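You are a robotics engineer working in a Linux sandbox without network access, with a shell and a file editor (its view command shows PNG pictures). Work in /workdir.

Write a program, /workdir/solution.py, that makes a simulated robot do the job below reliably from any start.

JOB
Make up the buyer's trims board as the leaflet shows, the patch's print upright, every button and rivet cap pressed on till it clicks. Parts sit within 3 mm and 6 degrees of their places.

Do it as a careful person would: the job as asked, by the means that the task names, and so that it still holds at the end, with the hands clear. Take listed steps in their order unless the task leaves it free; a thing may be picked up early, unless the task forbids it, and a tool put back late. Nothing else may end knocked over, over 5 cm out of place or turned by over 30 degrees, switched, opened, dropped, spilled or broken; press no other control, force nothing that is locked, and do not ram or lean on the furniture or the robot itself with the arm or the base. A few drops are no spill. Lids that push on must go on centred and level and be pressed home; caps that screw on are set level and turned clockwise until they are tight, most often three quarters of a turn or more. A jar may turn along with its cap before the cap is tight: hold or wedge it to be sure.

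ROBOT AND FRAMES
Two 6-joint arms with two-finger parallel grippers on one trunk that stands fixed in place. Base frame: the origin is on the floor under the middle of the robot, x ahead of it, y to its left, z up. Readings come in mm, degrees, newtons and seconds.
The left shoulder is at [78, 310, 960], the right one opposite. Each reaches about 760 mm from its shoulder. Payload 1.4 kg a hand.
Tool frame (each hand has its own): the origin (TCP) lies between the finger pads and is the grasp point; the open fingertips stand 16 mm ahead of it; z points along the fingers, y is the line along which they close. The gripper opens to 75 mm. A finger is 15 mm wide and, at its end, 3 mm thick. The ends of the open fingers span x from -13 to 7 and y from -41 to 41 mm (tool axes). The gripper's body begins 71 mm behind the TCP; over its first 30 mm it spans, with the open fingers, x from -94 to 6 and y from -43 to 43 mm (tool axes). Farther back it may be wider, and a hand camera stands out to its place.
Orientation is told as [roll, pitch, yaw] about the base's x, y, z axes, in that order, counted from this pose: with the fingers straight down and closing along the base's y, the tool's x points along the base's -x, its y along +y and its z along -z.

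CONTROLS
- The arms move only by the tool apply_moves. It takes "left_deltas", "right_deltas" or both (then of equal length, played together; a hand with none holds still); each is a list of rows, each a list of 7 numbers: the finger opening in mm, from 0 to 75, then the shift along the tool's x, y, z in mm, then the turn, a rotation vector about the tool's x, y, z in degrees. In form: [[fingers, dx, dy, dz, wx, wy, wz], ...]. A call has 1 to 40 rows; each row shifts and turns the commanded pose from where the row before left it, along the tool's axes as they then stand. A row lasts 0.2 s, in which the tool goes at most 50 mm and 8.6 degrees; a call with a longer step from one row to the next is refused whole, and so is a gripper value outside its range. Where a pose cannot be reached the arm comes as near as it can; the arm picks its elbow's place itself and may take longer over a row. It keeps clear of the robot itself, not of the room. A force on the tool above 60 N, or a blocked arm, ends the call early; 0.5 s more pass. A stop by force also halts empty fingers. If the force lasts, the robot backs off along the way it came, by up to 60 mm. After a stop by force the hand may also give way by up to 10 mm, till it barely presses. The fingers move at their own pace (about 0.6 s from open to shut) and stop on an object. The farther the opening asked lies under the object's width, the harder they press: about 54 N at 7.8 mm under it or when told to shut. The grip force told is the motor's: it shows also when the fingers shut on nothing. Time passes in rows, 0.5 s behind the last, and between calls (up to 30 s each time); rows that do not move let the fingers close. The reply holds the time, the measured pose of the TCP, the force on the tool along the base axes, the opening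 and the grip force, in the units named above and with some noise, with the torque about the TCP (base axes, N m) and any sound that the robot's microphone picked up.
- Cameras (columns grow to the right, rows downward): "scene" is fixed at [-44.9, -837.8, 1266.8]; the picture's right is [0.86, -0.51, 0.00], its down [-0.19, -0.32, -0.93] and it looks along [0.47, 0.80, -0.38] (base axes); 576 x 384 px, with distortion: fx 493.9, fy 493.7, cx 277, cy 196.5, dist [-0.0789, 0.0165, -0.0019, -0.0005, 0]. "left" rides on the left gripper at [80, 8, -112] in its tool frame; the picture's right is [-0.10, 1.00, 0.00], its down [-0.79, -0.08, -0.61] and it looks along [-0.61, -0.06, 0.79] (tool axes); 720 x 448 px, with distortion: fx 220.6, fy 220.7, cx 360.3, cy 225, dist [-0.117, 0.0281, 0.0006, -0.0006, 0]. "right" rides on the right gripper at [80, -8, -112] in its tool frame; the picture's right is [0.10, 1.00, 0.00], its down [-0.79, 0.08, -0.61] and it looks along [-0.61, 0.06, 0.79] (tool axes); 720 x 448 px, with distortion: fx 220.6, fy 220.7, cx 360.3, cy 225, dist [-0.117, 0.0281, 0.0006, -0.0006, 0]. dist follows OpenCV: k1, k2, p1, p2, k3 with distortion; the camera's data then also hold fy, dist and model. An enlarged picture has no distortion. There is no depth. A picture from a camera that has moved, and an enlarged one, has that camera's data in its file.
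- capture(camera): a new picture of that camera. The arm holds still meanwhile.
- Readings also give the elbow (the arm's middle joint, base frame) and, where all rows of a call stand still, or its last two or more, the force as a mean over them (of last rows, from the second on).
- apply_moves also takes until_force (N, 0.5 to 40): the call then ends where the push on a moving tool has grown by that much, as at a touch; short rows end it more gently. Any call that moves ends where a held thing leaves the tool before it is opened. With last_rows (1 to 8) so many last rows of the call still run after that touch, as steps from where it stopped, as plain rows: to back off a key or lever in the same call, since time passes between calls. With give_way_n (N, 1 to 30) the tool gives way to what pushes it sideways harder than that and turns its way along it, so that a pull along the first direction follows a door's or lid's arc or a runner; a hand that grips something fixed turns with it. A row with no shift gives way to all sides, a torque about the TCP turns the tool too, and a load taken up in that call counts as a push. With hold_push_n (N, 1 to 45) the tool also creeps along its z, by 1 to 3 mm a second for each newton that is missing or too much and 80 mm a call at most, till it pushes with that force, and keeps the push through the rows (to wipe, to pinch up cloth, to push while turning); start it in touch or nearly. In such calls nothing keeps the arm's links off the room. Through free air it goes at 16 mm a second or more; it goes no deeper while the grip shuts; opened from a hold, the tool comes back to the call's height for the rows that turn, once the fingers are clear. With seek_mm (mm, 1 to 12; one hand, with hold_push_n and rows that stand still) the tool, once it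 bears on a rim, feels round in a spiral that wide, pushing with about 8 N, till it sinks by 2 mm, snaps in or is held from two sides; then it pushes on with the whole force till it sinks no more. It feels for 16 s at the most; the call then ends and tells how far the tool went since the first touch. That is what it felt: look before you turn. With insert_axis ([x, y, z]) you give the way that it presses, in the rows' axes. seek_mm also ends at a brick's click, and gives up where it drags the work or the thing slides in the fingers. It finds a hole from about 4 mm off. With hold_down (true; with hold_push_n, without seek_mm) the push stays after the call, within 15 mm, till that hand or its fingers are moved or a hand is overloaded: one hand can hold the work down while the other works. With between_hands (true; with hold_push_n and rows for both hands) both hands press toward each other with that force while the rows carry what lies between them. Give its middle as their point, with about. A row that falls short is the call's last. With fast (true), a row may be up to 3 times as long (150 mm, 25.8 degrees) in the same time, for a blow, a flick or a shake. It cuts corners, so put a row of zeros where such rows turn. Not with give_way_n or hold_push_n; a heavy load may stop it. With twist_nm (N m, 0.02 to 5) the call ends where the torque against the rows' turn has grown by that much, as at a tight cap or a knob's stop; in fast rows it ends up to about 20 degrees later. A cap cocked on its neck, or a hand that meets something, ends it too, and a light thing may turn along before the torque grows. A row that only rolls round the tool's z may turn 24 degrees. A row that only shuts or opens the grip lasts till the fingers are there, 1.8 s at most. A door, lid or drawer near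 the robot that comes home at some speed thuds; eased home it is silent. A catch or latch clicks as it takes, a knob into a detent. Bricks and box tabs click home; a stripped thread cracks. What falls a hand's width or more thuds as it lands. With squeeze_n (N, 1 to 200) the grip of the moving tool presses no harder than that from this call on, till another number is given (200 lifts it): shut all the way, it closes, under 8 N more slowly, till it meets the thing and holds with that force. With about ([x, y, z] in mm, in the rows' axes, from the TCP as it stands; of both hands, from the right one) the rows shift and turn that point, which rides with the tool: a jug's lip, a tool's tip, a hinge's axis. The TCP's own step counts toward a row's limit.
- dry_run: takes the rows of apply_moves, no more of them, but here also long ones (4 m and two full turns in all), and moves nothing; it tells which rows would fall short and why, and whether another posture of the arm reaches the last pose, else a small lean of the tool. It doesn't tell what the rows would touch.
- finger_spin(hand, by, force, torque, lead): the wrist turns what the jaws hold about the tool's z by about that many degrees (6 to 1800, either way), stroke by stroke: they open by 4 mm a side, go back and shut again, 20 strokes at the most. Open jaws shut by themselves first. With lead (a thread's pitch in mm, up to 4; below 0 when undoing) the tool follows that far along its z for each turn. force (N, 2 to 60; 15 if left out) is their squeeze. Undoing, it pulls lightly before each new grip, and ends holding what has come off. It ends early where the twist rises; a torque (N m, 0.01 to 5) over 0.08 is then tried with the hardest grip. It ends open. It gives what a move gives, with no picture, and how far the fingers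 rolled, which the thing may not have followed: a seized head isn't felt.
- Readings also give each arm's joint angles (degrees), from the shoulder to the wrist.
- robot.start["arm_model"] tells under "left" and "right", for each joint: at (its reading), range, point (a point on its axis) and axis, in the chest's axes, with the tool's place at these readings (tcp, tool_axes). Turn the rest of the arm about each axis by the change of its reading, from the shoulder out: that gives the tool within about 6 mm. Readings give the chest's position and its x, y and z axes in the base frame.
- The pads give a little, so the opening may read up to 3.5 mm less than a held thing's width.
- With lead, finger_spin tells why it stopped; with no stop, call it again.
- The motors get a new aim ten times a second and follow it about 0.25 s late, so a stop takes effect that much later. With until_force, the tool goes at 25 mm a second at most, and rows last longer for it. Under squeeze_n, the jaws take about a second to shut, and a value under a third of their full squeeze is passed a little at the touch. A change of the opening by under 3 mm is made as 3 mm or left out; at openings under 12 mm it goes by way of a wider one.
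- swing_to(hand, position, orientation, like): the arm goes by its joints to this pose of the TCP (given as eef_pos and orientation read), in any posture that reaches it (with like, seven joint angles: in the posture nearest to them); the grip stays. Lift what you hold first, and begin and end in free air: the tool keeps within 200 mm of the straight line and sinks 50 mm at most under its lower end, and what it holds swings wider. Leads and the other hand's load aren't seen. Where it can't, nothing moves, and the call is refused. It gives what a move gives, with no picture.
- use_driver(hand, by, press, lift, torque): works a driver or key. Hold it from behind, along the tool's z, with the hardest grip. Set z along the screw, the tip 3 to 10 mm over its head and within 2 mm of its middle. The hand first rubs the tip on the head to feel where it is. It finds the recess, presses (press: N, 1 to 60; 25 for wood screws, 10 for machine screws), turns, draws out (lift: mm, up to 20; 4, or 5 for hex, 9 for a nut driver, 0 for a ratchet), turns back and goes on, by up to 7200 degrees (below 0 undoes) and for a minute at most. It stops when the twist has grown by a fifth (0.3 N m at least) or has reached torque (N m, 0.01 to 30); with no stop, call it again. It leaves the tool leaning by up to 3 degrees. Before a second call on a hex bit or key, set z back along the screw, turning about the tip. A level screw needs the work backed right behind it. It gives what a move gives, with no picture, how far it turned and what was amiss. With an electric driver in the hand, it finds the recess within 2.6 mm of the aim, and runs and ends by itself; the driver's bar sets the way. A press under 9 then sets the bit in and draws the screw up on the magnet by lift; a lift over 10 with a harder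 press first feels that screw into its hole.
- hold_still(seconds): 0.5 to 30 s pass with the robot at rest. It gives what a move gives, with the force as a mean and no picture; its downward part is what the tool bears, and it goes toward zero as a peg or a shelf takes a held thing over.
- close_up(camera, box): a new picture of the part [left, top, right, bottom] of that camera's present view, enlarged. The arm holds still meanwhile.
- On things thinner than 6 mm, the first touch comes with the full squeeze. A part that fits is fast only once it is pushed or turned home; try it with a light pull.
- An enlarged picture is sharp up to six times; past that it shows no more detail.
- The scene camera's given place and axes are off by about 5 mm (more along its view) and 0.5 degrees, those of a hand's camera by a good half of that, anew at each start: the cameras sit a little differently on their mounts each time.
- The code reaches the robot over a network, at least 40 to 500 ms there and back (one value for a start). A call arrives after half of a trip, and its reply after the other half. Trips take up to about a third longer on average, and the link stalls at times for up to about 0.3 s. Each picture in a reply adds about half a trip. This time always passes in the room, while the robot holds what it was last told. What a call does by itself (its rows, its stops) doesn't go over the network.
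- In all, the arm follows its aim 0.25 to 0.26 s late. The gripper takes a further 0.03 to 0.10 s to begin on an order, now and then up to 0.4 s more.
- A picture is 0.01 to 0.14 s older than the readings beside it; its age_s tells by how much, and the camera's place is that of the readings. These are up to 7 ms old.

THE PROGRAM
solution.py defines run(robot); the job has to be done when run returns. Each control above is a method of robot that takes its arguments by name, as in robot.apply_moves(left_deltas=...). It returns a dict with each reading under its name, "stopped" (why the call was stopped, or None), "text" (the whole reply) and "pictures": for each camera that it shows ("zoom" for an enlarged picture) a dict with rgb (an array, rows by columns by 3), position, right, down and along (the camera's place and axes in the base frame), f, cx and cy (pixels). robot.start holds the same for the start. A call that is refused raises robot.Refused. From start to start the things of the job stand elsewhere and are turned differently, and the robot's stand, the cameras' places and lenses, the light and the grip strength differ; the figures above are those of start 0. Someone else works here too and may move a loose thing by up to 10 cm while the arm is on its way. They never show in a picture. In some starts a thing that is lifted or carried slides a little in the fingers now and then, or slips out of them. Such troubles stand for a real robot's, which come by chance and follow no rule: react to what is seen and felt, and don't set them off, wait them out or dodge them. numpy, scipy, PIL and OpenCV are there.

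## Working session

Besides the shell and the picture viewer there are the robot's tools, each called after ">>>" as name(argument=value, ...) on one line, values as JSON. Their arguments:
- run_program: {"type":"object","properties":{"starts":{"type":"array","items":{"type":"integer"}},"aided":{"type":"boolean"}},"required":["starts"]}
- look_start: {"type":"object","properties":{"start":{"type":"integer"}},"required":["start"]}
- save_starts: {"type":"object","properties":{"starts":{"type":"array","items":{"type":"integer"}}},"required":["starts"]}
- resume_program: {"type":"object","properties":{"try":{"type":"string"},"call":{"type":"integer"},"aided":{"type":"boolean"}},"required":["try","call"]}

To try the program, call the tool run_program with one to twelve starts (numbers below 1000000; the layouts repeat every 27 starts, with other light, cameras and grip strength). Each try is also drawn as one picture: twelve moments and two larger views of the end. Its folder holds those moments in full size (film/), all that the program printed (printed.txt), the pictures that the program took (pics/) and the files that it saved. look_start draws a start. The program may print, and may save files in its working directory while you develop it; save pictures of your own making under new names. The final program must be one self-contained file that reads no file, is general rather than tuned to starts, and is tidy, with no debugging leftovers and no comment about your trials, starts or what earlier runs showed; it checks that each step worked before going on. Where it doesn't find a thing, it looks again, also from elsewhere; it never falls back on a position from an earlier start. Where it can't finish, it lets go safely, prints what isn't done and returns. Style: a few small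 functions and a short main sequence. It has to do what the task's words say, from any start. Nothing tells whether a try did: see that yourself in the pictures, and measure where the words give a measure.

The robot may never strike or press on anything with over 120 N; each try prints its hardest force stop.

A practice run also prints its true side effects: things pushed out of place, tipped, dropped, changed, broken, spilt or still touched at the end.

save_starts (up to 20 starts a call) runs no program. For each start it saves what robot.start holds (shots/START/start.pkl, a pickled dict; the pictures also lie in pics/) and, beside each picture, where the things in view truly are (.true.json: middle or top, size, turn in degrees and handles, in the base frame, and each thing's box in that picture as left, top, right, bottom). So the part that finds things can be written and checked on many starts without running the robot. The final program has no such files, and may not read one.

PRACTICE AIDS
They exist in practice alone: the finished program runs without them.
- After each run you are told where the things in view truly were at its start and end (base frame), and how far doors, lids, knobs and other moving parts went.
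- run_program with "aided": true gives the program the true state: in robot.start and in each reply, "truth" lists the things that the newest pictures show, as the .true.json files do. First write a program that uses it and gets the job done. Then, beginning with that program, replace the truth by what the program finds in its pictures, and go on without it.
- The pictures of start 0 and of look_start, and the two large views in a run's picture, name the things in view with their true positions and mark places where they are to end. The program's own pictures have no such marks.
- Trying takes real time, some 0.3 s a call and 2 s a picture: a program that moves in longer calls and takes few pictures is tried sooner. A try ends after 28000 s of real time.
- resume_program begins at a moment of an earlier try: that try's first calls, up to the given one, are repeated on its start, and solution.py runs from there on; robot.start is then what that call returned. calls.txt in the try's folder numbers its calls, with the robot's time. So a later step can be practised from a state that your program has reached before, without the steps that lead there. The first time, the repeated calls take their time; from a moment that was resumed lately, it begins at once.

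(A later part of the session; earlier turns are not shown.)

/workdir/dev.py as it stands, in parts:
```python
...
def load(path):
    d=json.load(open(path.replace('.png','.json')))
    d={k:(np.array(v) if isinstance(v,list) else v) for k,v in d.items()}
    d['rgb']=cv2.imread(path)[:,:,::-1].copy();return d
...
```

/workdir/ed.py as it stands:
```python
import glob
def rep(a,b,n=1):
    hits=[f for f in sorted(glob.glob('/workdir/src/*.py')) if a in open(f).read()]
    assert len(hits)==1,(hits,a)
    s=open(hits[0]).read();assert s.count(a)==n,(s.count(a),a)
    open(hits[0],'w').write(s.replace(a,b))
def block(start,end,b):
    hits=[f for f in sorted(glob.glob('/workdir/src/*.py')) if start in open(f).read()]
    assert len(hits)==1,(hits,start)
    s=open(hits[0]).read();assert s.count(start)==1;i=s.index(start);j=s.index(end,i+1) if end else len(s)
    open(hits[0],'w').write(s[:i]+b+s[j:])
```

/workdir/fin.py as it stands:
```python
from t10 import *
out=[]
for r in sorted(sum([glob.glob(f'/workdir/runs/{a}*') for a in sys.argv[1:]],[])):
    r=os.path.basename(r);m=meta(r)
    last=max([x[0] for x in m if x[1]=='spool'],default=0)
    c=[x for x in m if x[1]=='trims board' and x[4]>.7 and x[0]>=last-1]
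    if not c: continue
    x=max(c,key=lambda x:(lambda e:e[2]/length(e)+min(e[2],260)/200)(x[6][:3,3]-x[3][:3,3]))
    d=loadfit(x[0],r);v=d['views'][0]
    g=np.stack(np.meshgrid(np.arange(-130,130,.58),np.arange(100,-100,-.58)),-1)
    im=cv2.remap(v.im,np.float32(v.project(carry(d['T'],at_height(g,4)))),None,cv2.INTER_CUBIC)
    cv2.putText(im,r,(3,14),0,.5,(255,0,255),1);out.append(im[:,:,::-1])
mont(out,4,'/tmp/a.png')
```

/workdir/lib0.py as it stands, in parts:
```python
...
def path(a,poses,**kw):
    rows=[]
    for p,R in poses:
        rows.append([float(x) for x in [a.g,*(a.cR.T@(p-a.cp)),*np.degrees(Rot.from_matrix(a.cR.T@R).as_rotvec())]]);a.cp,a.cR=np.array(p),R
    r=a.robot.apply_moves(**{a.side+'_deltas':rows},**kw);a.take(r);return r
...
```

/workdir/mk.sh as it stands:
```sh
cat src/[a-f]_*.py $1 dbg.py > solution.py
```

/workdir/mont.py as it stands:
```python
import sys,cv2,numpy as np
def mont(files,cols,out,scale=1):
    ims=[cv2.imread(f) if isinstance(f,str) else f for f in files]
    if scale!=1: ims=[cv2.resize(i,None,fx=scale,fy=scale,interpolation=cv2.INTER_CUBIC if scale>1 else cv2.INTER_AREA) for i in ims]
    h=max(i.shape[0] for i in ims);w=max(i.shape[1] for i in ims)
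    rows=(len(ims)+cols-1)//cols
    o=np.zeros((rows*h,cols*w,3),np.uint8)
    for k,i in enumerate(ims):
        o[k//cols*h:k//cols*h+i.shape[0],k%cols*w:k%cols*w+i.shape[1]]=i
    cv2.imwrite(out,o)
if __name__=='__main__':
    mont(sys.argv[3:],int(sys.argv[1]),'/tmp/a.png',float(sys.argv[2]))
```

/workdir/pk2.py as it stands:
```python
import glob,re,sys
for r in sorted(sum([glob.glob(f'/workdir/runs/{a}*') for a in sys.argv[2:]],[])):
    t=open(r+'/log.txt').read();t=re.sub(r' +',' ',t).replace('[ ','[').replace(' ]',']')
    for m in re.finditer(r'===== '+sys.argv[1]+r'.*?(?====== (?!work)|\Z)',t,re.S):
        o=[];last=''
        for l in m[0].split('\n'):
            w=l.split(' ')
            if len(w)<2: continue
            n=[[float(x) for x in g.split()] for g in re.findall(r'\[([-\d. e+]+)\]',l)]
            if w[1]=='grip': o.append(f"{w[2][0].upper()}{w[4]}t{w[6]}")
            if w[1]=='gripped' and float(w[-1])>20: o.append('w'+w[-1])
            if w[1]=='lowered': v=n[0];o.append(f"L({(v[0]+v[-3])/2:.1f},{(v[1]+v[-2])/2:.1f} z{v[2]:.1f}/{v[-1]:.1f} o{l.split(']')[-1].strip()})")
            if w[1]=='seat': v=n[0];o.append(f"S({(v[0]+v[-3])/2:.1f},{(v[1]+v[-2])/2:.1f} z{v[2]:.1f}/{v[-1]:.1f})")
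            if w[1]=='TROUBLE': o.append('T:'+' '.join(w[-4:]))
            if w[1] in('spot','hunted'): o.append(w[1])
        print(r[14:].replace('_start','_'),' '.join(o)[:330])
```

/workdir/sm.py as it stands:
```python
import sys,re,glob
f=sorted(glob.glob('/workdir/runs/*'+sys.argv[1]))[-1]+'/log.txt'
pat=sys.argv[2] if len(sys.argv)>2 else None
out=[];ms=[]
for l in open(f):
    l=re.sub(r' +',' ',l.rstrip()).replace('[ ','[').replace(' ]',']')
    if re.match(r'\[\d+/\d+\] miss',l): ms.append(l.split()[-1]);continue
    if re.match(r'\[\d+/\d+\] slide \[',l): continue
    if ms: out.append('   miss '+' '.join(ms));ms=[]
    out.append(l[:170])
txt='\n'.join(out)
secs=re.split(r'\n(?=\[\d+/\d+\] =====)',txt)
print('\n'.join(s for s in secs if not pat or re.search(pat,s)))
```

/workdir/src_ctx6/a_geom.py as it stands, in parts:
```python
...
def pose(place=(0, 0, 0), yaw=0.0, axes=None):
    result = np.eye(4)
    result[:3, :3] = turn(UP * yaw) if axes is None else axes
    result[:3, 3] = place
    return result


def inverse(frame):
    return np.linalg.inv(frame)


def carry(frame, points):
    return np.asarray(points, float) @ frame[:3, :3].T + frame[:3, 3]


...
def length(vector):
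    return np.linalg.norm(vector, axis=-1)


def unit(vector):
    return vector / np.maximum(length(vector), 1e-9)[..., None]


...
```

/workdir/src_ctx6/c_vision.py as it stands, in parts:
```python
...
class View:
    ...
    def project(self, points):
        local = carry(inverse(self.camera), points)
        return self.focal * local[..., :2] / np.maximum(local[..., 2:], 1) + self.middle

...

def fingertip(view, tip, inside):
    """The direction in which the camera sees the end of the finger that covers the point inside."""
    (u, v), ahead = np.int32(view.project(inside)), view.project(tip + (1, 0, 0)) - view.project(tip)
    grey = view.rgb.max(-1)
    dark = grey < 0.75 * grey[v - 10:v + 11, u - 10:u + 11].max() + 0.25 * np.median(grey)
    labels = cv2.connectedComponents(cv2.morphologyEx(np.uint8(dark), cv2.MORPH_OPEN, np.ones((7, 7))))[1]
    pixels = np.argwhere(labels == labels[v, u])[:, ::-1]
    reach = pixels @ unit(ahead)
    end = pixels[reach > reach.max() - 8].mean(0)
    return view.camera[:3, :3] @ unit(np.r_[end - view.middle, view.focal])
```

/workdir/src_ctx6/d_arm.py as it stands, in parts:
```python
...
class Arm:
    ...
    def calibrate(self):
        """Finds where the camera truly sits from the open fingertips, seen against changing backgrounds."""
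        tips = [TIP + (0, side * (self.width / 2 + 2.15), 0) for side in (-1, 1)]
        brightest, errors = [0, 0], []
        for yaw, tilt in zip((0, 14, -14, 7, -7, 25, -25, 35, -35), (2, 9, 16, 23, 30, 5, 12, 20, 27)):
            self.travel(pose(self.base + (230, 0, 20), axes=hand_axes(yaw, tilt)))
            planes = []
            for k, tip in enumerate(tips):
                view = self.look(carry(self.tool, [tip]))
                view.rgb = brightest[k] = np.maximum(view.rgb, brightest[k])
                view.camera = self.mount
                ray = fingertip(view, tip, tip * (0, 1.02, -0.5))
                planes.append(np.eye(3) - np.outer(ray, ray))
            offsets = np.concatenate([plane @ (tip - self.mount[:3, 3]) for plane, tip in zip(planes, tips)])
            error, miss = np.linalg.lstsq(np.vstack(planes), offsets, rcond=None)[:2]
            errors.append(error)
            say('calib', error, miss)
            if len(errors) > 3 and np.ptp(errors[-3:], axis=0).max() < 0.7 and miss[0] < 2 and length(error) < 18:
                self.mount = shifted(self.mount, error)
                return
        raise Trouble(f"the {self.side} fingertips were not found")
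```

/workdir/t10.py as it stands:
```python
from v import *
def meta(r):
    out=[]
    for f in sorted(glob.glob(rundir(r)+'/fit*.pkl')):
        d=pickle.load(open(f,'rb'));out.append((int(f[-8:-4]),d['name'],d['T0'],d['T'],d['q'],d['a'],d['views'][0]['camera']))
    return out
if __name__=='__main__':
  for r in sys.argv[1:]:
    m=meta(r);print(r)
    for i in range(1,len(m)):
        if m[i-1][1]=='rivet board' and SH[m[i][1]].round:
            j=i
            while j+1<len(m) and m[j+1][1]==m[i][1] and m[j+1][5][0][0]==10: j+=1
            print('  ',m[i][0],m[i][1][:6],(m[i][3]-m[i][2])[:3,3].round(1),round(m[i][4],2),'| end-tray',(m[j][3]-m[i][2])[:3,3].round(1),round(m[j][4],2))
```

View /tmp/a.png

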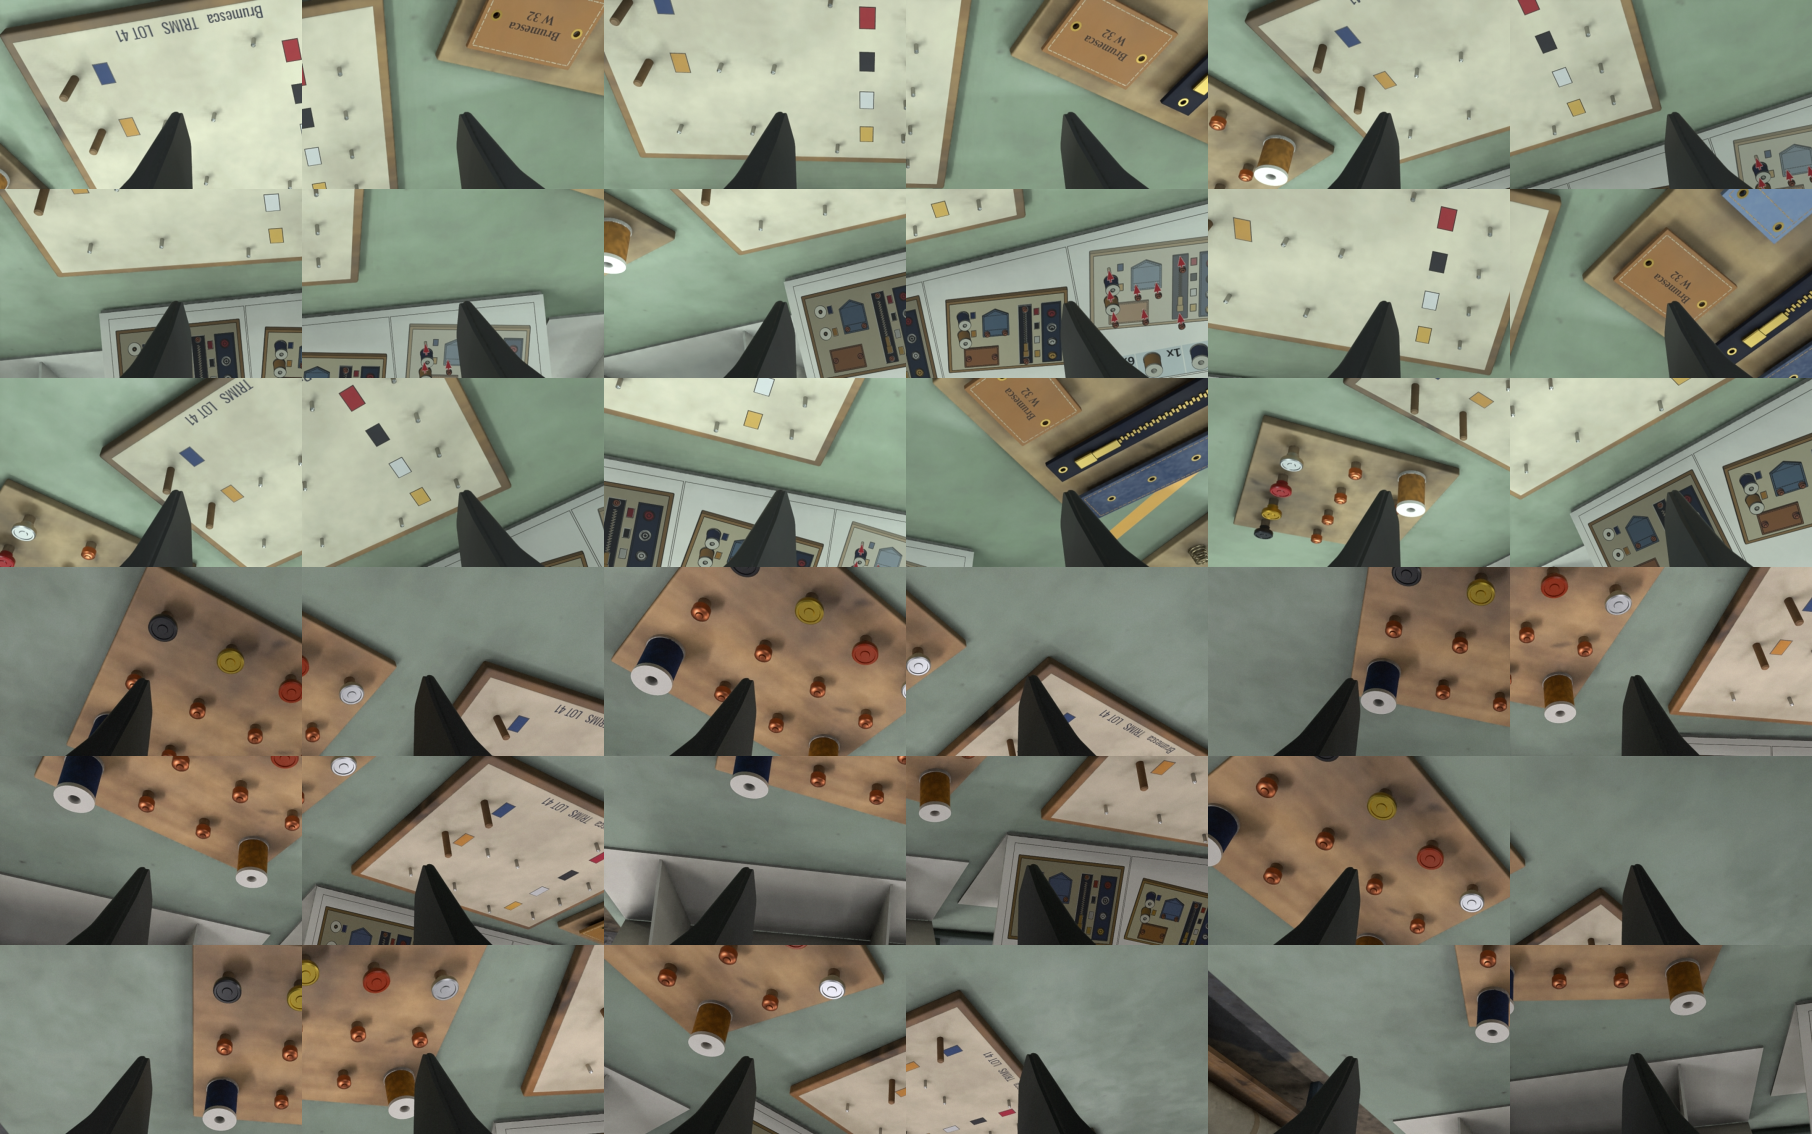

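```bash
cd /workdir && cat > cal.py <<'E'
from v import *
import json
def sets():
    for r in sorted(glob.glob('/workdir/runs/0[34]*')):
        if not os.path.exists(r+'/log.txt') or not os.path.isdir(r+'/pics'): continue
        n=open(r+'/log.txt').read().count('calib')
        fs=sorted(glob.glob(r+'/pics/*_zoom.png'),key=lambda f:int(os.path.basename(f).split('_')[0]))[:2*n]
        if n<8 or len(fs)<2*n: continue
        js=[json.load(open(f[:-3]+'json')) for f in fs]
        left=[j['position'][1]>0 for j in js]
        for side in (True,False):
            ff=[f for f,l in zip(fs,left) if l==side]
            for k in (0,1):
                yield r.split('/')[-1],side,k,ff[k::2]
if __name__=='__main__':
    out=[]
    for r,side,k,ff in sets():
        ims=[cv2.GaussianBlur(np.float32(cv2.imread(f)),(0,0),.7) for f in ff[:4]]
        out.append((r,side,k,[np.uint8(x.max(-1)) for x in np.maximum.accumulate(ims)]))
    pickle.dump(out,open('/tmp/cal.pkl','wb'));print(len(out),out[0][3][0].shape)
E
python3 cal.py; python3 - <<'E'
import pickle,numpy as np,cv2,sys
sys.path.insert(0,'/workdir')
from mont import mont
d=pickle.load(open('/tmp/cal.pkl','rb'))
rows=[]
for r,side,k,g in d:
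    g=np.float32(g[-1]);rows.append((np.percentile(g,1),np.percentile(g,3),np.percentile(g,4.5),np.percentile(g,12),np.median(g)))
rows=np.array(rows);np.set_printoptions(precision=2,suppress=True)
print(np.percentile(rows,[0,10,50,90,100],axis=0))
sel=[x for x in d if x[0] in('042_start166','042_start172')]+[d[i] for i in np.argsort(-(rows[:,2]-rows[:,0])/(rows[:,4]-rows[:,0]))[:6]]
mont([cv2.cvtColor(x[3][-1],cv2.COLOR_GRAY2BGR) for x in sel],4,'/tmp/a.png',.6)
E
```

```text
168 (450, 720)Traceback (most recent call last):
  File "<stdin>", line 7, in <module>
IndexError: list index out of range
```

View /tmp/a.png

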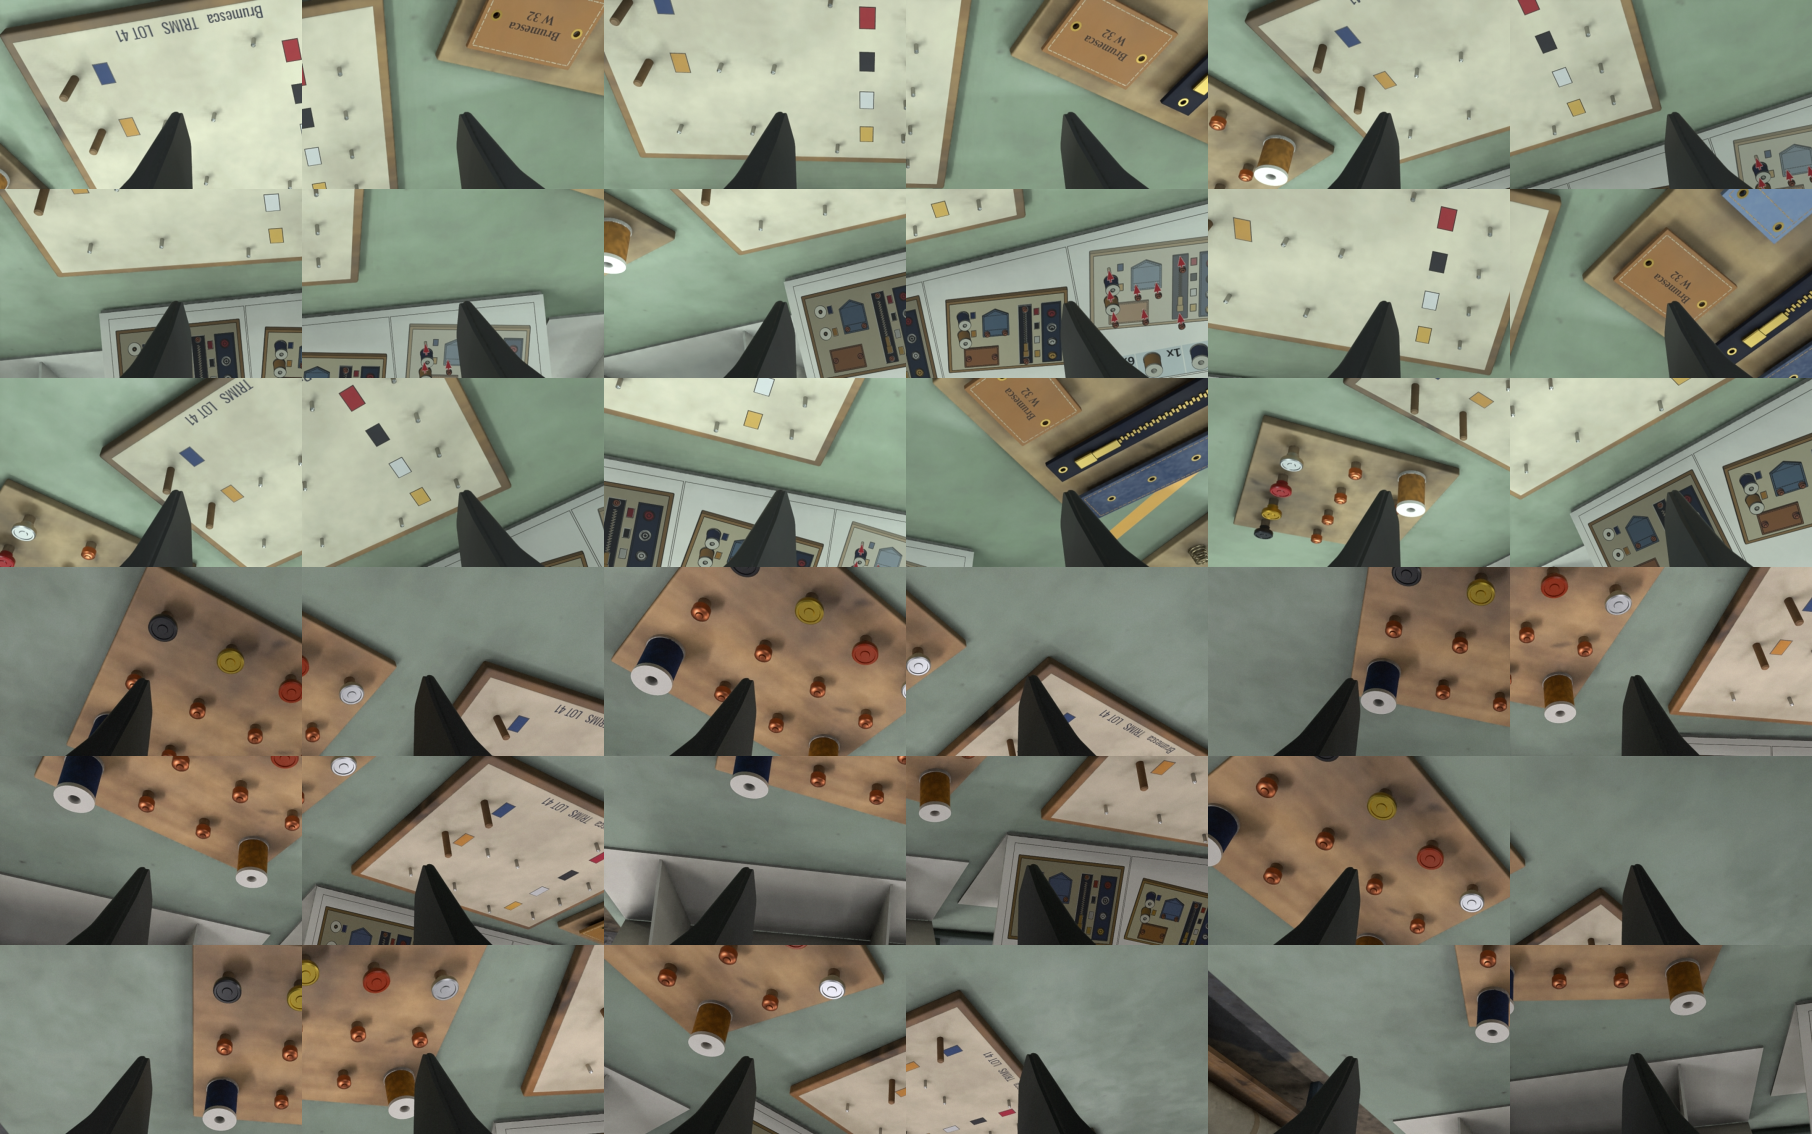

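```bash
cd /workdir && python3 - <<'E'
import pickle,numpy as np,cv2,sys
from mont import mont
d=[x for x in pickle.load(open('/tmp/cal.pkl','rb')) if x[3]]
rows=[]
for r,side,k,g in d:
    g=np.float32(g[-1]);rows.append((np.percentile(g,1),np.percentile(g,3),np.percentile(g,4),np.percentile(g,15),np.median(g)))
rows=np.array(rows);np.set_printoptions(precision=2,suppress=True)
print(np.percentile(rows,[0,10,50,90,100],axis=0))
sel=[x for x in d if x[0] in('042_start166','042_start172')]+[d[i] for i in np.argsort(-(rows[:,2]-rows[:,0])/(rows[:,4]-rows[:,0]))[:6]]
mont([cv2.cvtColor(x[3][-1],cv2.COLOR_GRAY2BGR) for x in sel],4,'/tmp/a.png',.5)
E
```

```text
[[ 20.   21.   23.   73.   97. ]
 [ 24.5  27.5  29.  100.  116. ]
 [ 35.   37.   39.  124.  147.5]
 [ 44.   47.   50.5 147.5 177.5]
 [ 53.   55.   66.  192.  228. ]]
```

View /tmp/a.png

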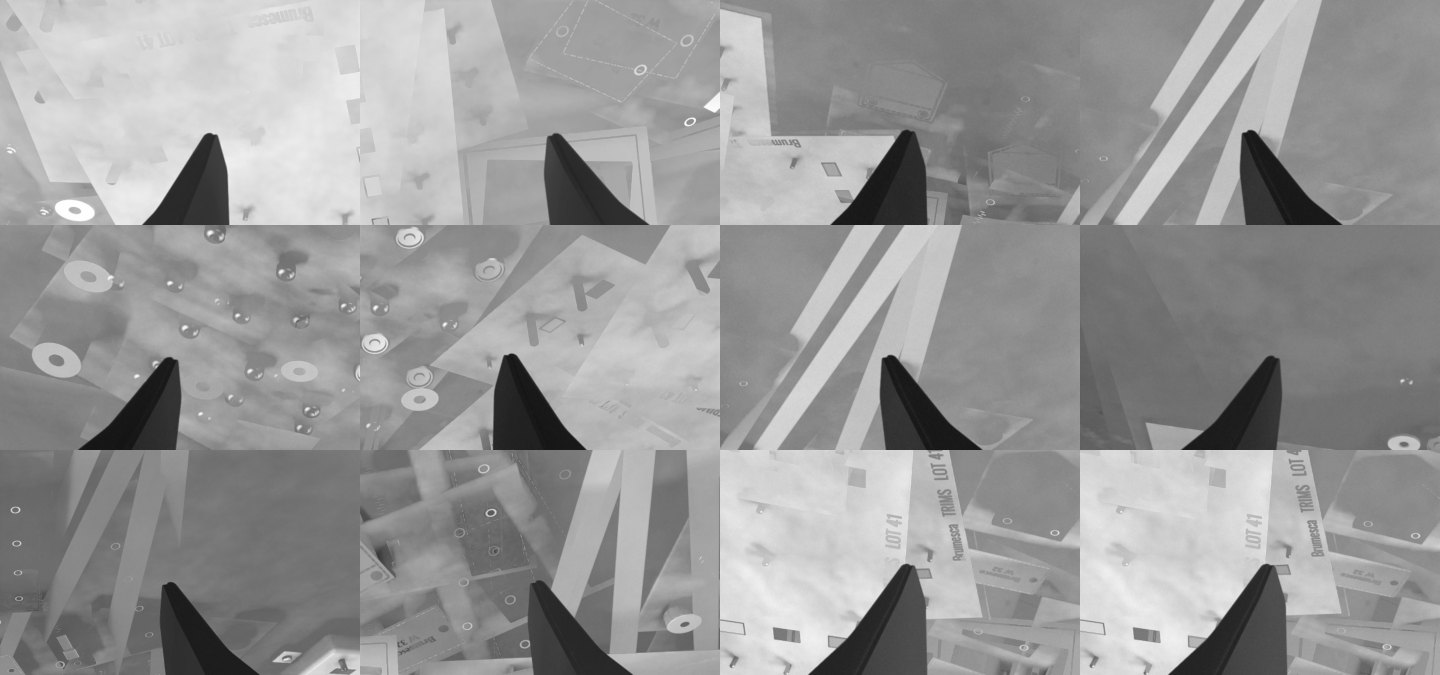

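```bash
cd /workdir && python3 - <<'E'
import pickle,numpy as np,cv2,sys,json,glob
from cal import *
d=[x for x in pickle.load(open('/tmp/cal.pkl','rb')) if x[3]]
files={(r,s,k):ff for r,s,k,ff in sets()}
def mount(left):
    s=1 if left else -1
    A=np.array([[-.1*s,1,0],[-.79,-.08*s,-.61],[-.61,-.06*s,.79]]).T;U,_,V=np.linalg.svd(A);return pose((80,8*s,-112),axes=U@V)
def end(mask):
    p=np.argwhere(mask)[:,::-1];r=-p[:,1];return p[r>r.max()-8].mean(0)
def new(grey):
    finger,ground=np.percentile(grey,(3,15))
    dark=cv2.morphologyEx(np.uint8(grey<0.6*finger+0.4*ground),cv2.MORPH_OPEN,np.ones((7,7)))
    labels=cv2.connectedComponents(dark)[1]
    return end(labels==np.bincount(labels.ravel(),dark.ravel()).argmax())
D=[];conv=[]
for r,side,k,gs in d:
    j=json.load(open(files[r,side,k][0][:-3]+'json'))
    tip=np.array([6,(2*k-1)*39.6,15.5]);l=carry(inverse(mount(side)),tip*(0,1.02,-.5));u,v=np.int32(j['f']*l[:2]/l[2]+(j['cx'],j['cy']))
    grey=np.float32(gs[-1])
    dark=grey<.75*grey[v-10:v+11,u-10:u+11].max()+.25*np.median(grey)
    labels=cv2.connectedComponents(cv2.morphologyEx(np.uint8(dark),cv2.MORPH_OPEN,np.ones((7,7))))[1]
    a=end(labels==labels[v,u]);b=new(grey)
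    if length(a-b)>1.5: print(r,side,k,(u,v),'seed window max',grey[v-10:v+11,u-10:u+11].max(),a,b)
    else: D.append(b-a)
    conv.append([length(new(np.float32(g))-b) for g in gs[:3]])
D=np.array(D);print(len(D),D.mean(0),D.std(0));conv=np.array(conv);print((conv>2).sum(0),conv.max(0))
E
```

```text
042_start166 True 0 (np.int32(334), np.int32(396)) seed window max 236.0 [359.5   3.5] [420.3  271.23]
042_start172 False 1 (np.int32(387), np.int32(390)) seed window max 181.0 [311.29   3.47] [301.32 262.26]
164 [-0.02 -0.02] [0.14 0.32]
[19  0  0] [361.67   1.76   1.02]
```

```bash
cd /workdir && python3 - <<'E'
from ed import *
block("def fingertip(view, tip, inside):","    reach = pixels @ unit(ahead)",'''def fingertip(view, tip):
    """The direction in which the camera sees the end of the finger, the largest dark thing in the view."""
    grey, ahead = view.rgb.max(-1), view.project(tip + (1, 0, 0)) - view.project(tip)
    finger, ground = np.percentile(grey, (3, 15))
    dark = cv2.morphologyEx(np.uint8(grey < 0.6 * finger + 0.4 * ground), cv2.MORPH_OPEN, np.ones((7, 7)))
    labels = cv2.connectedComponents(dark)[1]
    pixels = np.argwhere(labels == np.bincount(labels.ravel(), dark.ravel()).argmax())[:, ::-1]
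''')
rep("fingertip(view, tip, tip * (0, 1.02, -0.5))","fingertip(view, tip)")
E
python3 st.py 042 | cut -c1-200 | head -26; python3 pk2.py pocket 042 | cut -c1-250; python3 pk2.py fly 042 | cut -c1-250; grep -H "TROUBLE\|pop\|SWAPPED\|again" runs/042*/log.txt | cut -c10-200; python3 fin.py 042
```

```text
042_start162 P33 P24 P33 P42 P24 P33 P33 P33 P24 P16 | troubles 0
042_start166  | troubles 0
042_start168 g15 g15 g15 P24 g15 P24 g15 g9 g15 g15 | troubles 0
042_start169 g9 g15 g9 g15 g15 g15 g15 g15 P10 P24 | troubles 2
042_start170 P33 P24 g15 P0 P16 P16 P10 g15 P16 P16 | troubles 0
042_start172  | troubles 0
042_start175 g9 g4 g4 g4 P33 P33 P42 P42 P24 P42 | troubles 1
042_start176 P24 P16 P33 P33 P16 g15 P24 P24 g15 P16 | troubles 0
042_start177 g9 g9 g15 g9 P42 P24 P24 P24 P33 P24 | troubles 0
042_start183 P24 P33 P42 P42 P42 P49 P33 P49 P33 P42 | troubles 1
042_start186 P24 P33 P33 P33 g15 g0 P10 g15 g15 P10 P33 g15 | troubles 1
042_start188 g15 g15 g9 g9 g15 P5 g9 P5 P5 g15 | troubles 0
pocket tries {1: 8, 5: 1, 2: 1} low sd [1.39 2.37 3.21] z [ 4.24  9.77 13.28] q [0.1  0.89] h1 [-0.17  1.1   0.26] [0.33 0.82 1.64]
patch tries {1: 9, 2: 1} low sd [0.69 0.55 2.56] z [-0.47  3.26  7.21] q [0.79 0.9 ] h1 [ 0.18 -0.01 -0.18] [0.63 0.1  0.81]
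zip tries {1: 9, 5: 1} low sd [0.8  0.76 3.02] z [-0.41  2.96  8.32] q [0.7  0.94] h1 [ 0.02  0.2  -2.03] [0.11 0.32 1.52]
fly tries {1: 9, 2: 1} low sd [0.52 0.54 2.17] z [0.14 3.6  6.37] q [0.85 0.95] h1 [-0.02 -0.01  0.02] [0.09 0.48 0.26]
gold tries {1: 9, 2: 1} low sd [0.4  0.78 1.09] z [0.59 1.03 3.67] q [0.85 0.94] h1 [-0.11 -0.05  0.12] [0.27 0.06 0.3 ]
silver tries {1: 10} low sd [0.39 0.68 0.23] z [0.69 1.08 1.36] q [0.81 0.94] h1 [-0.03 -0.02  0.19] [0.23 0.08 0.4 ]
black tries {1: 10} low sd [0.54 0.51 0.82] z [0.99 1.21 3.19] q [0.78 0.91] h1 [-0.15 -0.06  0.08] [0.28 0.04 0.32]
red tries {1: 10} low sd [0.6  0.36 0.68] z [0.84 1.08 2.35] q [0.84 0.95] h1 [-0.01 -0.03  0.17] [0.3  0.08 0.33]
rivet tries {1: 57, 2: 2, 5: 1} low sd [0.61 1.12 1.25] z [0.69 1.35 4.38] q [0.84 1.  ] h1 [-0.02 -0.05 -0.01] [0.37 0.05 0.33]
spool tries {1: 19} low sd [0.46 0.51 0.54] z [0.18 0.42 1.94] q [0.64 0.82] h1 [-0.14 -0.15  0.13] [0.21 0.13 0.27]
home_in n [(1, 7), (2, 85), (3, 48), (4, 31), (5, 4), (6, 1), (7, 1), (8, 1)]
0 171 rms [1.29 3.26 1.1  0.81] slope -0.0009253231844838081
1 86 rms [1.48 1.05 0.97 0.79] slope 0.02863459426595751
2 38 rms [1.3  1.01 0.91 0.63] slope 0.04267992097101623
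042_162 L45t20 L90t5 w54.7 L(-0.1,1.0 z9.7/9.8 o8.9) S(-0.8,0.4 z-0.2/-0.1)
042_168 L180t20 L90t5 w55.4 L(0.4,-0.0 z9.9/10.2 o12.6) S(0.9,0.4 z-0.5/-0.4)
042_169 L45t15 L90t5 w55.1 L(0.3,0.7 z14.5/12.3 o13.4) L(2.3,-2.1 z12.8/13.4 o8.0) L(2.9,0.8 z10.2/11.7 o6.4) L(1.5,0.3 z12.5/13.1 o9.7) T:go over its pins T:well in the fingers spot hunted R90t5 w54.7 L(-0.3,0.6 z5.8/5.9 o5.4) S(-0.6,0.8 z-0.4/-0.3)
042_170 L90t5 w55.0 L(0.7,0.6 z6.7/6.3 o6.4) S(0.8,0.1 z-0.3/-0.3)
042_175 L30t15 L90t5 w55.0 L(-1.1,0.2 z7.8/8.4 o5.2) S(-0.7,0.3 z-0.5/-0.4)
042_176 R300t25 spot L90t15 w54.4 R-90t10 w54.8 L(-0.1,-1.0 z5.1/5.4 o5.3) S(-0.2,-0.4 z0.5/0.4)
042_177 L120t10 L90t10 w55.1 L(-1.3,0.9 z9.9/9.8 o8.6) S(0.6,0.8 z-0.3/-0.3)
042_183 L90t5 w54.2 L(0.0,0.4 z5.7/5.6 o5.7) S(0.5,0.4 z-0.3/-0.4)
042_186 spot L90t5 w55.5 L300t15 R-90t5 T:where it was expected hunted spot L90t5 w55.1 R-90t5 w55.1 L(0.7,-0.6 z2.1/2.0 o3.1) S(-0.5,-0.5 z0.0/-0.0)
042_188 L90t5 w55.4 L(-1.4,0.9 z9.8/10.4 o10.1) L(0.3,0.4 z10.9/10.8 o10.4) S(-0.7,0.6 z-0.4/-0.4)
042_162 L90t10 w39.1 L(-0.1,-0.4 z3.7/3.3 o2.6) S(0.7,-0.6 z-0.4/-0.2)
042_168 L90t20 w39.1 L(-1.4,1.0 z8.8/8.6 o3.7) L(-0.5,0.3 z3.9/4.1 o3.7) S(0.8,0.1 z-0.5/-0.6)
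042_169 L90t10 w39.3 L(0.1,0.2 z2.9/2.9 o2.4) S(0.8,0.1 z-0.8/-0.4)
042_170 L90t20 w39.0 L(0.1,-0.4 z3.9/3.4 o3.1) S(0.7,-0.5 z-0.7/-0.4)
042_175 L90t20 w39.0 L(-0.3,1.1 z3.1/2.8 o2.6) S(0.2,0.6 z-0.8/-0.3)
042_176 spot L90t10 w39.2 R-90t5 w39.2 L(0.1,0.4 z0.1/0.0 o0.3) S(0.7,0.2 z-0.2/-0.2)
042_177 L90t15 w39.1 L(-0.7,0.4 z3.8/3.6 o3.1) S(0.8,-0.1 z-0.6/-0.3)
042_183 L90t10 w39.3 L(-0.3,-0.5 z3.6/3.7 o3.1) S(-0.9,-0.2 z-0.5/-0.2)
042_186 spot L90t10 w39.1 L-90t5 w39.1 L(0.2,0.8 z0.2/0.1 o0) S(0.1,1.1 z-0.0/-0.0)
042_188 L90t0 w39.3 L(0.1,0.0 z3.2/4.1 o2.6) S(0.7,0.8 z-0.3/0.1)
start169/log.txt:[72/189] TROUBLE the pocket does not go over its pins
start169/log.txt:[76/197] TROUBLE the pocket does not sit well in the fingers
start175/log.txt:[91/265] TROUBLE the zip does not go over its pins
start183/log.txt:[164/525] TROUBLE the rivet cap does not go over its pins
start186/log.txt:[31/136] TROUBLE the pocket is not where it was expected
start186/log.txt:[186/675] TEXT apply_moves heard: pop
start186/log.txt:[219/793] TEXT apply_moves heard: pop
```

View /tmp/a.png

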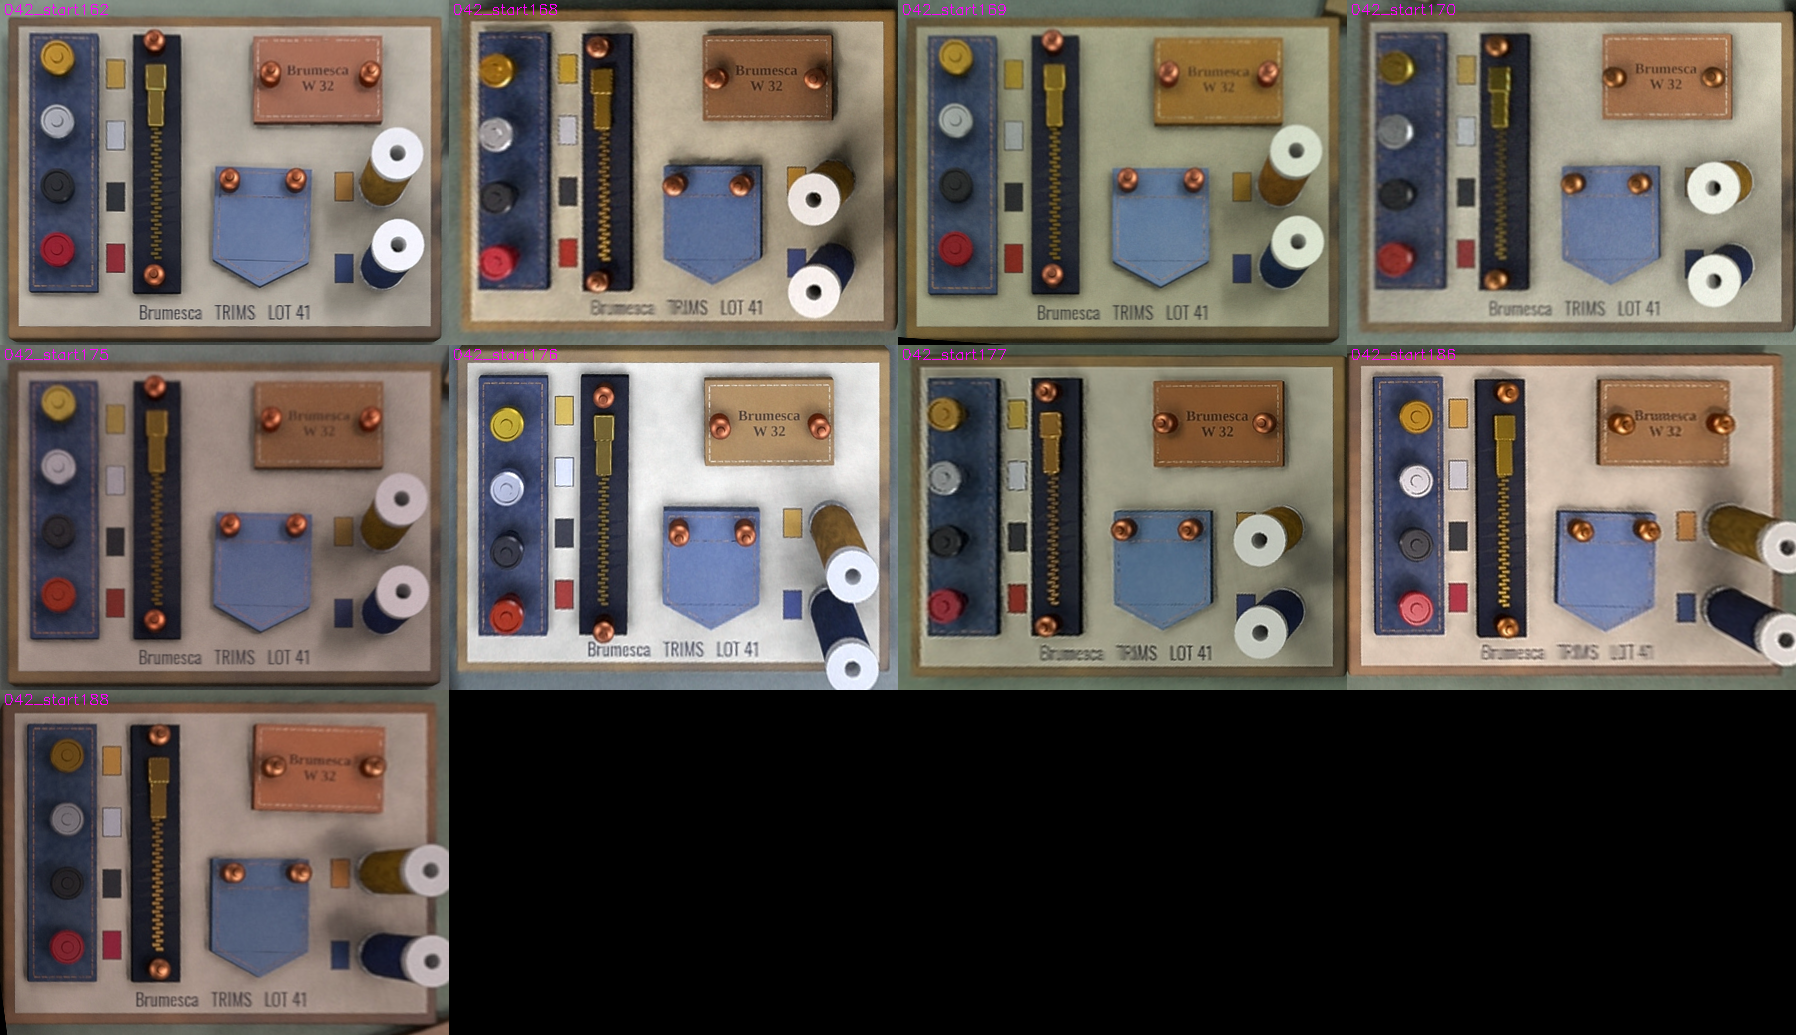

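```bash
cd /workdir && for r in runs/042*; do echo $r $(python3 sm.py ${r#runs/} '===== spool' | grep -c lowered) snaps $(grep -c "heard: snap" $r/log.txt) pops $(grep -c "heard: pop" $r/log.txt); done; python3 sm.py 042_start186 'pop' | cut -c1-120; python3 sm.py 042_start183 'TROUBLE' | cut -c1-120;  python3 sm.py 042_start175 'TROUBLE' | cut -c1-120; ls runs/042_start183/film
```

```text
runs/042_start162 2 snaps 10 pops 0
runs/042_start166 0 snaps 0 pops 0
runs/042_start168 2 snaps 10 pops 0
runs/042_start169 2 snaps 10 pops 0
runs/042_start170 2 snaps 10 pops 0
runs/042_start172 0 snaps 0 pops 0
runs/042_start175 2 snaps 10 pops 0
runs/042_start176 2 snaps 10 pops 0
runs/042_start177 2 snaps 10 pops 0
runs/042_start183 2 snaps 10 pops 0
runs/042_start186 2 snaps 12 pops 2
runs/042_start188 2 snaps 10 pops 0
[176/645] ===== rivet cap [-40. 73.]
[176/645] grip right yaw 0 tilt 15 0.8
   miss 0.77 0.72
[179/656] gripped [-0.15 -0.26 0.13] 10.6
[181/662] held q1.00 [-0.55 0.01 -0.04] 10.6
   miss 2.93 1.68 0.54
[186/671] held q0.97 [-0.45 -0.05 0.42] 10.6
[186/671] lowered [0.39 0.46 0.78] 0
[186/672] push 4 [0.2 -0.1 7.5] [361.6 62. 766.6]
[186/673] push 9 [-1.5 -1.6 11.9] [361.4 61.3 766.1]
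[186/674] TEXT apply_moves heard: snap
[186/674] push 15 [1.3 0.7 18.2] [360.6 60.7 764.8]
[186/675] TEXT apply_moves heard: pop
[186/676] TEXT apply_moves heard: snap
[209/763] ===== rivet cap [83.5 55.]
[209/763] grip right yaw 0 tilt 30 13.2
   miss 0.44 0.41
[212/774] gripped [-1.07 0.42 -0.24] 10.6
[214/780] held q1.00 [0.03 0. 0.26] 10.6
   miss 1.58 1.37 1.05
[219/789] held q1.00 [-0.1 -0.03 0.02] 10.6
[219/789] lowered [0.44 0.44 1.25] 0.3
[219/790] push 4 [-0.6 0.6 6.2] [479.3 87.7 764.]
[219/791] push 9 [-2.9 -3.5 10.9] [478.5 87.2 762.8]
[219/792] TEXT apply_moves heard: snap
[219/792] push 15 [1.3 -0.7 17.8] [478. 86.1 761.4]
[219/793] TEXT apply_moves heard: pop
[221/798] seat [0.95 0.45 1.08]
[221/799] grip left yaw 0 tilt 15 0.4
   miss 1.36 0.46
[224/811] push 5 [-1.7 0. 8.4] [481.7 84.2 778.7]
[224/812] TEXT apply_moves heard: snap
[224/812] push 10 [0.7 -1.6 12.9] [480.9 84.2 776.7]
[139/470] ===== rivet cap [-40. -61.]
[139/470] grip right yaw 0 tilt 35 23.7
   miss 1.36 0.53 0.35
[143/485] gripped [-0.7 0.82 -0.86] 10.5
[145/491] held q0.86 [-0.29 -0.25 0.4] 10.5
   miss 6.73 0.55
[149/498] held q0.92 [0.79 0.18 -0.43] 10.5
[149/498] lowered [1.07 -4.58 5.19] 0.7
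   miss 1.61 1.69 3.49 2.5 1.81
[156/511] held q0.92 [0.47 0.03 -0.22] 10.5
[156/511] lowered [1.06 -4.16 4.94] 0.4
   miss 0.99
[159/516] held q0.92 [0.26 -0. -0.15] 10.5
[159/516] lowered [0.26 -2.39 3.56] 0.3
   miss 2.5 3.75 1.34
[164/525] held q0.92 [0.12 0. -0.04] 10.5
[164/525] lowered [0.69 -1.25 3.83] 0.3
[164/525] (trouble) the rivet cap does not go over its pins
[164/525] TROUBLE the rivet cap does not go over its pins
[168/533] held q0.84 [0.16 0.01 -0.06] 10.5
   miss 9.3 3.83 2.91 1.19
[174/544] held q0.97 [-0.07 0.02 0.01] 10.5
[174/544] lowered [0.19 -2. 3.33] 0.2
[174/545] push 4 [-2.5 -3.5 5.9] [437.3 159. 776.]
[174/546] push 9 [-3.1 -4.7 11.3] [436.8 158.8 774.6]
[174/547] push 15 [1.1 1. 17.] [435.9 157. 772.7]
[176/553] seat [0.26 -0.49 1.53]
[176/554] grip left yaw 0 tilt 10 0.1
   miss 1.04 0.89
[179/566] push 5 [-1.3 -0.1 8.7] [442.3 161. 785.]
[179/567] push 10 [-0.3 -0.7 12.8] [442.2 161.9 784.3]
[179/568] push 16 [0.1 -0.4 18.7] [442. 162. 783.5]
[179/569] push 24 [0.6 -0.1 25.6] [439.3 162.7 780.7]
[179/570] push 33 [1.5 -0.8 31.9] [437.1 163.3 774.8]
[179/571] push 42 [1.3 -0.1 39.4] [436.3 163.5 773.5]
[179/572] TEXT apply_moves heard: snap
[179/572] push 49 [-0.5 -1. 45.4] [435.8 163.4 771.8]
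[70/219] ===== zip [-40. 6.]
[70/219] grip left yaw 90 tilt 10 0.5
   miss 0.43 0.75
[73/232] gripped [-2.31 -0.69 -2.46] 27.7
[75/237] held q0.88 [0.04 0.84 -1.36] [0.3 0.4 0.] 27.7
   miss 1.67 1.02
[79/244] held q0.75 [-0.37 0.2 3.72] [1. 0.3 0.3] 27.7
[79/244] lowered [0.51 0.26 7.93 0.96 0.28 5.88] 6.4
   miss 1.27 0.71
[83/251] held q0.72 [0.34 -0.45 -2.47] [-2.6 -0.4 -0.3] 27.7
[83/251] lowered [1.88 -1.57 1.16 0.5 -1.4 7.76] 4.0
   miss 2.0 0.83
[87/258] held q0.76 [-0.29 0.31 2.6] [1.2 0.3 0.3] 27.7
[87/258] lowered [-1.07 2.07 8.28 -0.38 2.1 5.91] 6.6
   miss 2.48 1.01
[91/265] held q0.70 [-0.06 -0.05 0.39] [0.6 0.1 0.] 27.7
[91/265] lowered [0.97 -0.13 8.39 0.79 -0.11 6.7] 7.0
[91/265] (trouble) the zip does not go over its pins
[91/265] TROUBLE the zip does not go over its pins
[94/273] held q0.89 [0.38 -0.28 -4.28] [-0.5 0.1 -0.3] 27.7
   miss 2.08 1.22 1.01
[99/282] held q0.92 [-0.02 -0.13 0.36] [0.2 -0.7 -0.] 27.7
[99/282] lowered [0.43 -0.13 3.94 0.27 -0.13 3.22] 2.9
[101/287] seat [0.48 -0.7 -0.94 0.62 -0.69 -2.46]
00_0s.png
01_44s.png
02_99s.png
03_165s.png
04_264s.png
05_418s.png
06_579s.png
07_756s.png
08_931s.png
09_1153s.png
10_1425s.png
11_1695s.png
```

View /workdir/runs/042_start183/film.png

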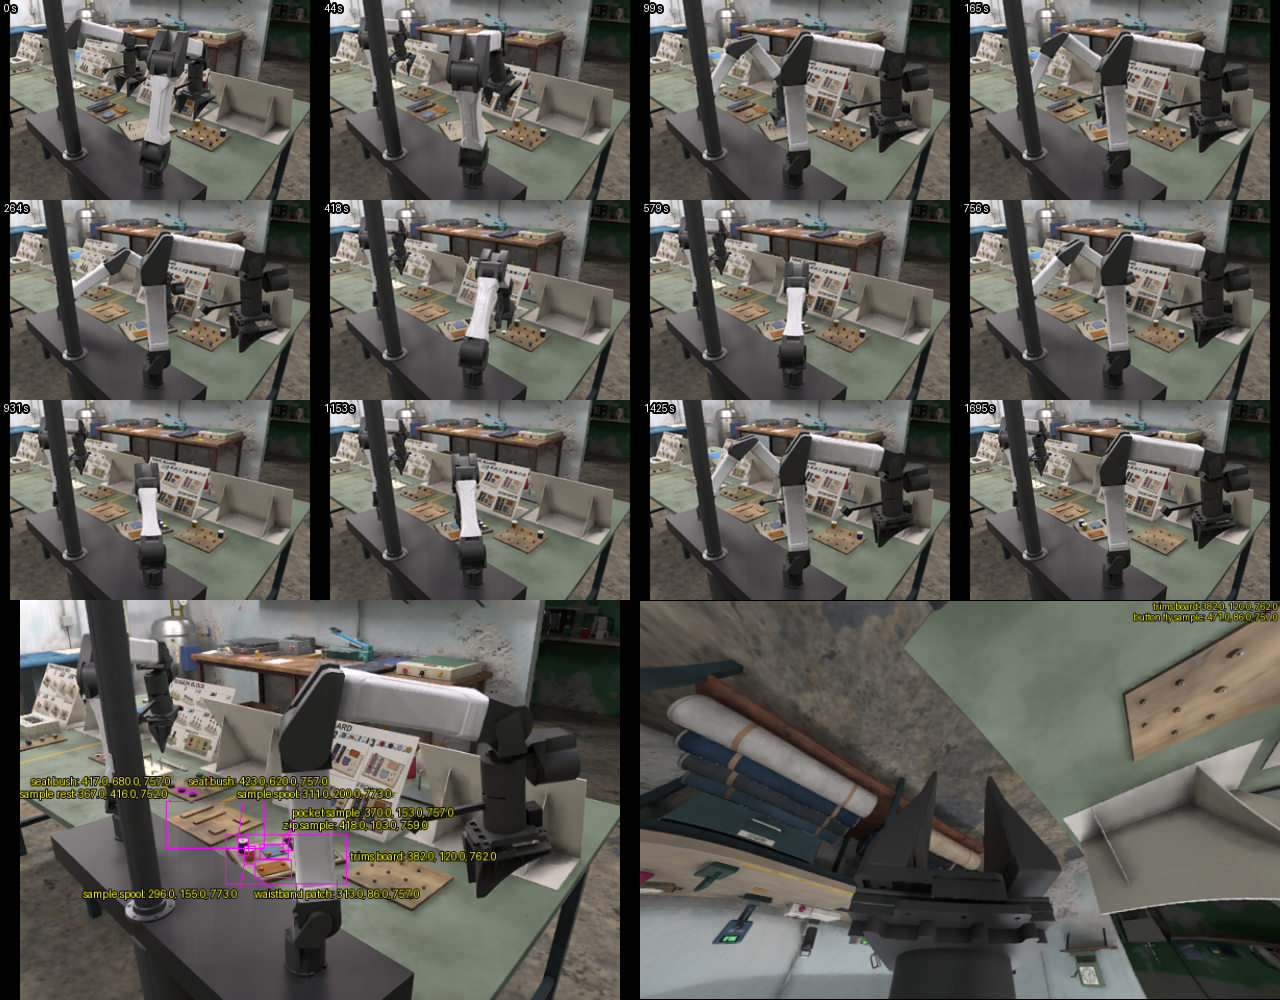

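```bash
cd /workdir && python3 mont.py 2 1 $(ls runs/042_start183/pics/*zoom.png | sort -t/ -k4 -n | tail -6 | sed -n '1p;5p'); sh mk.sh
```

```text
(no output)
```

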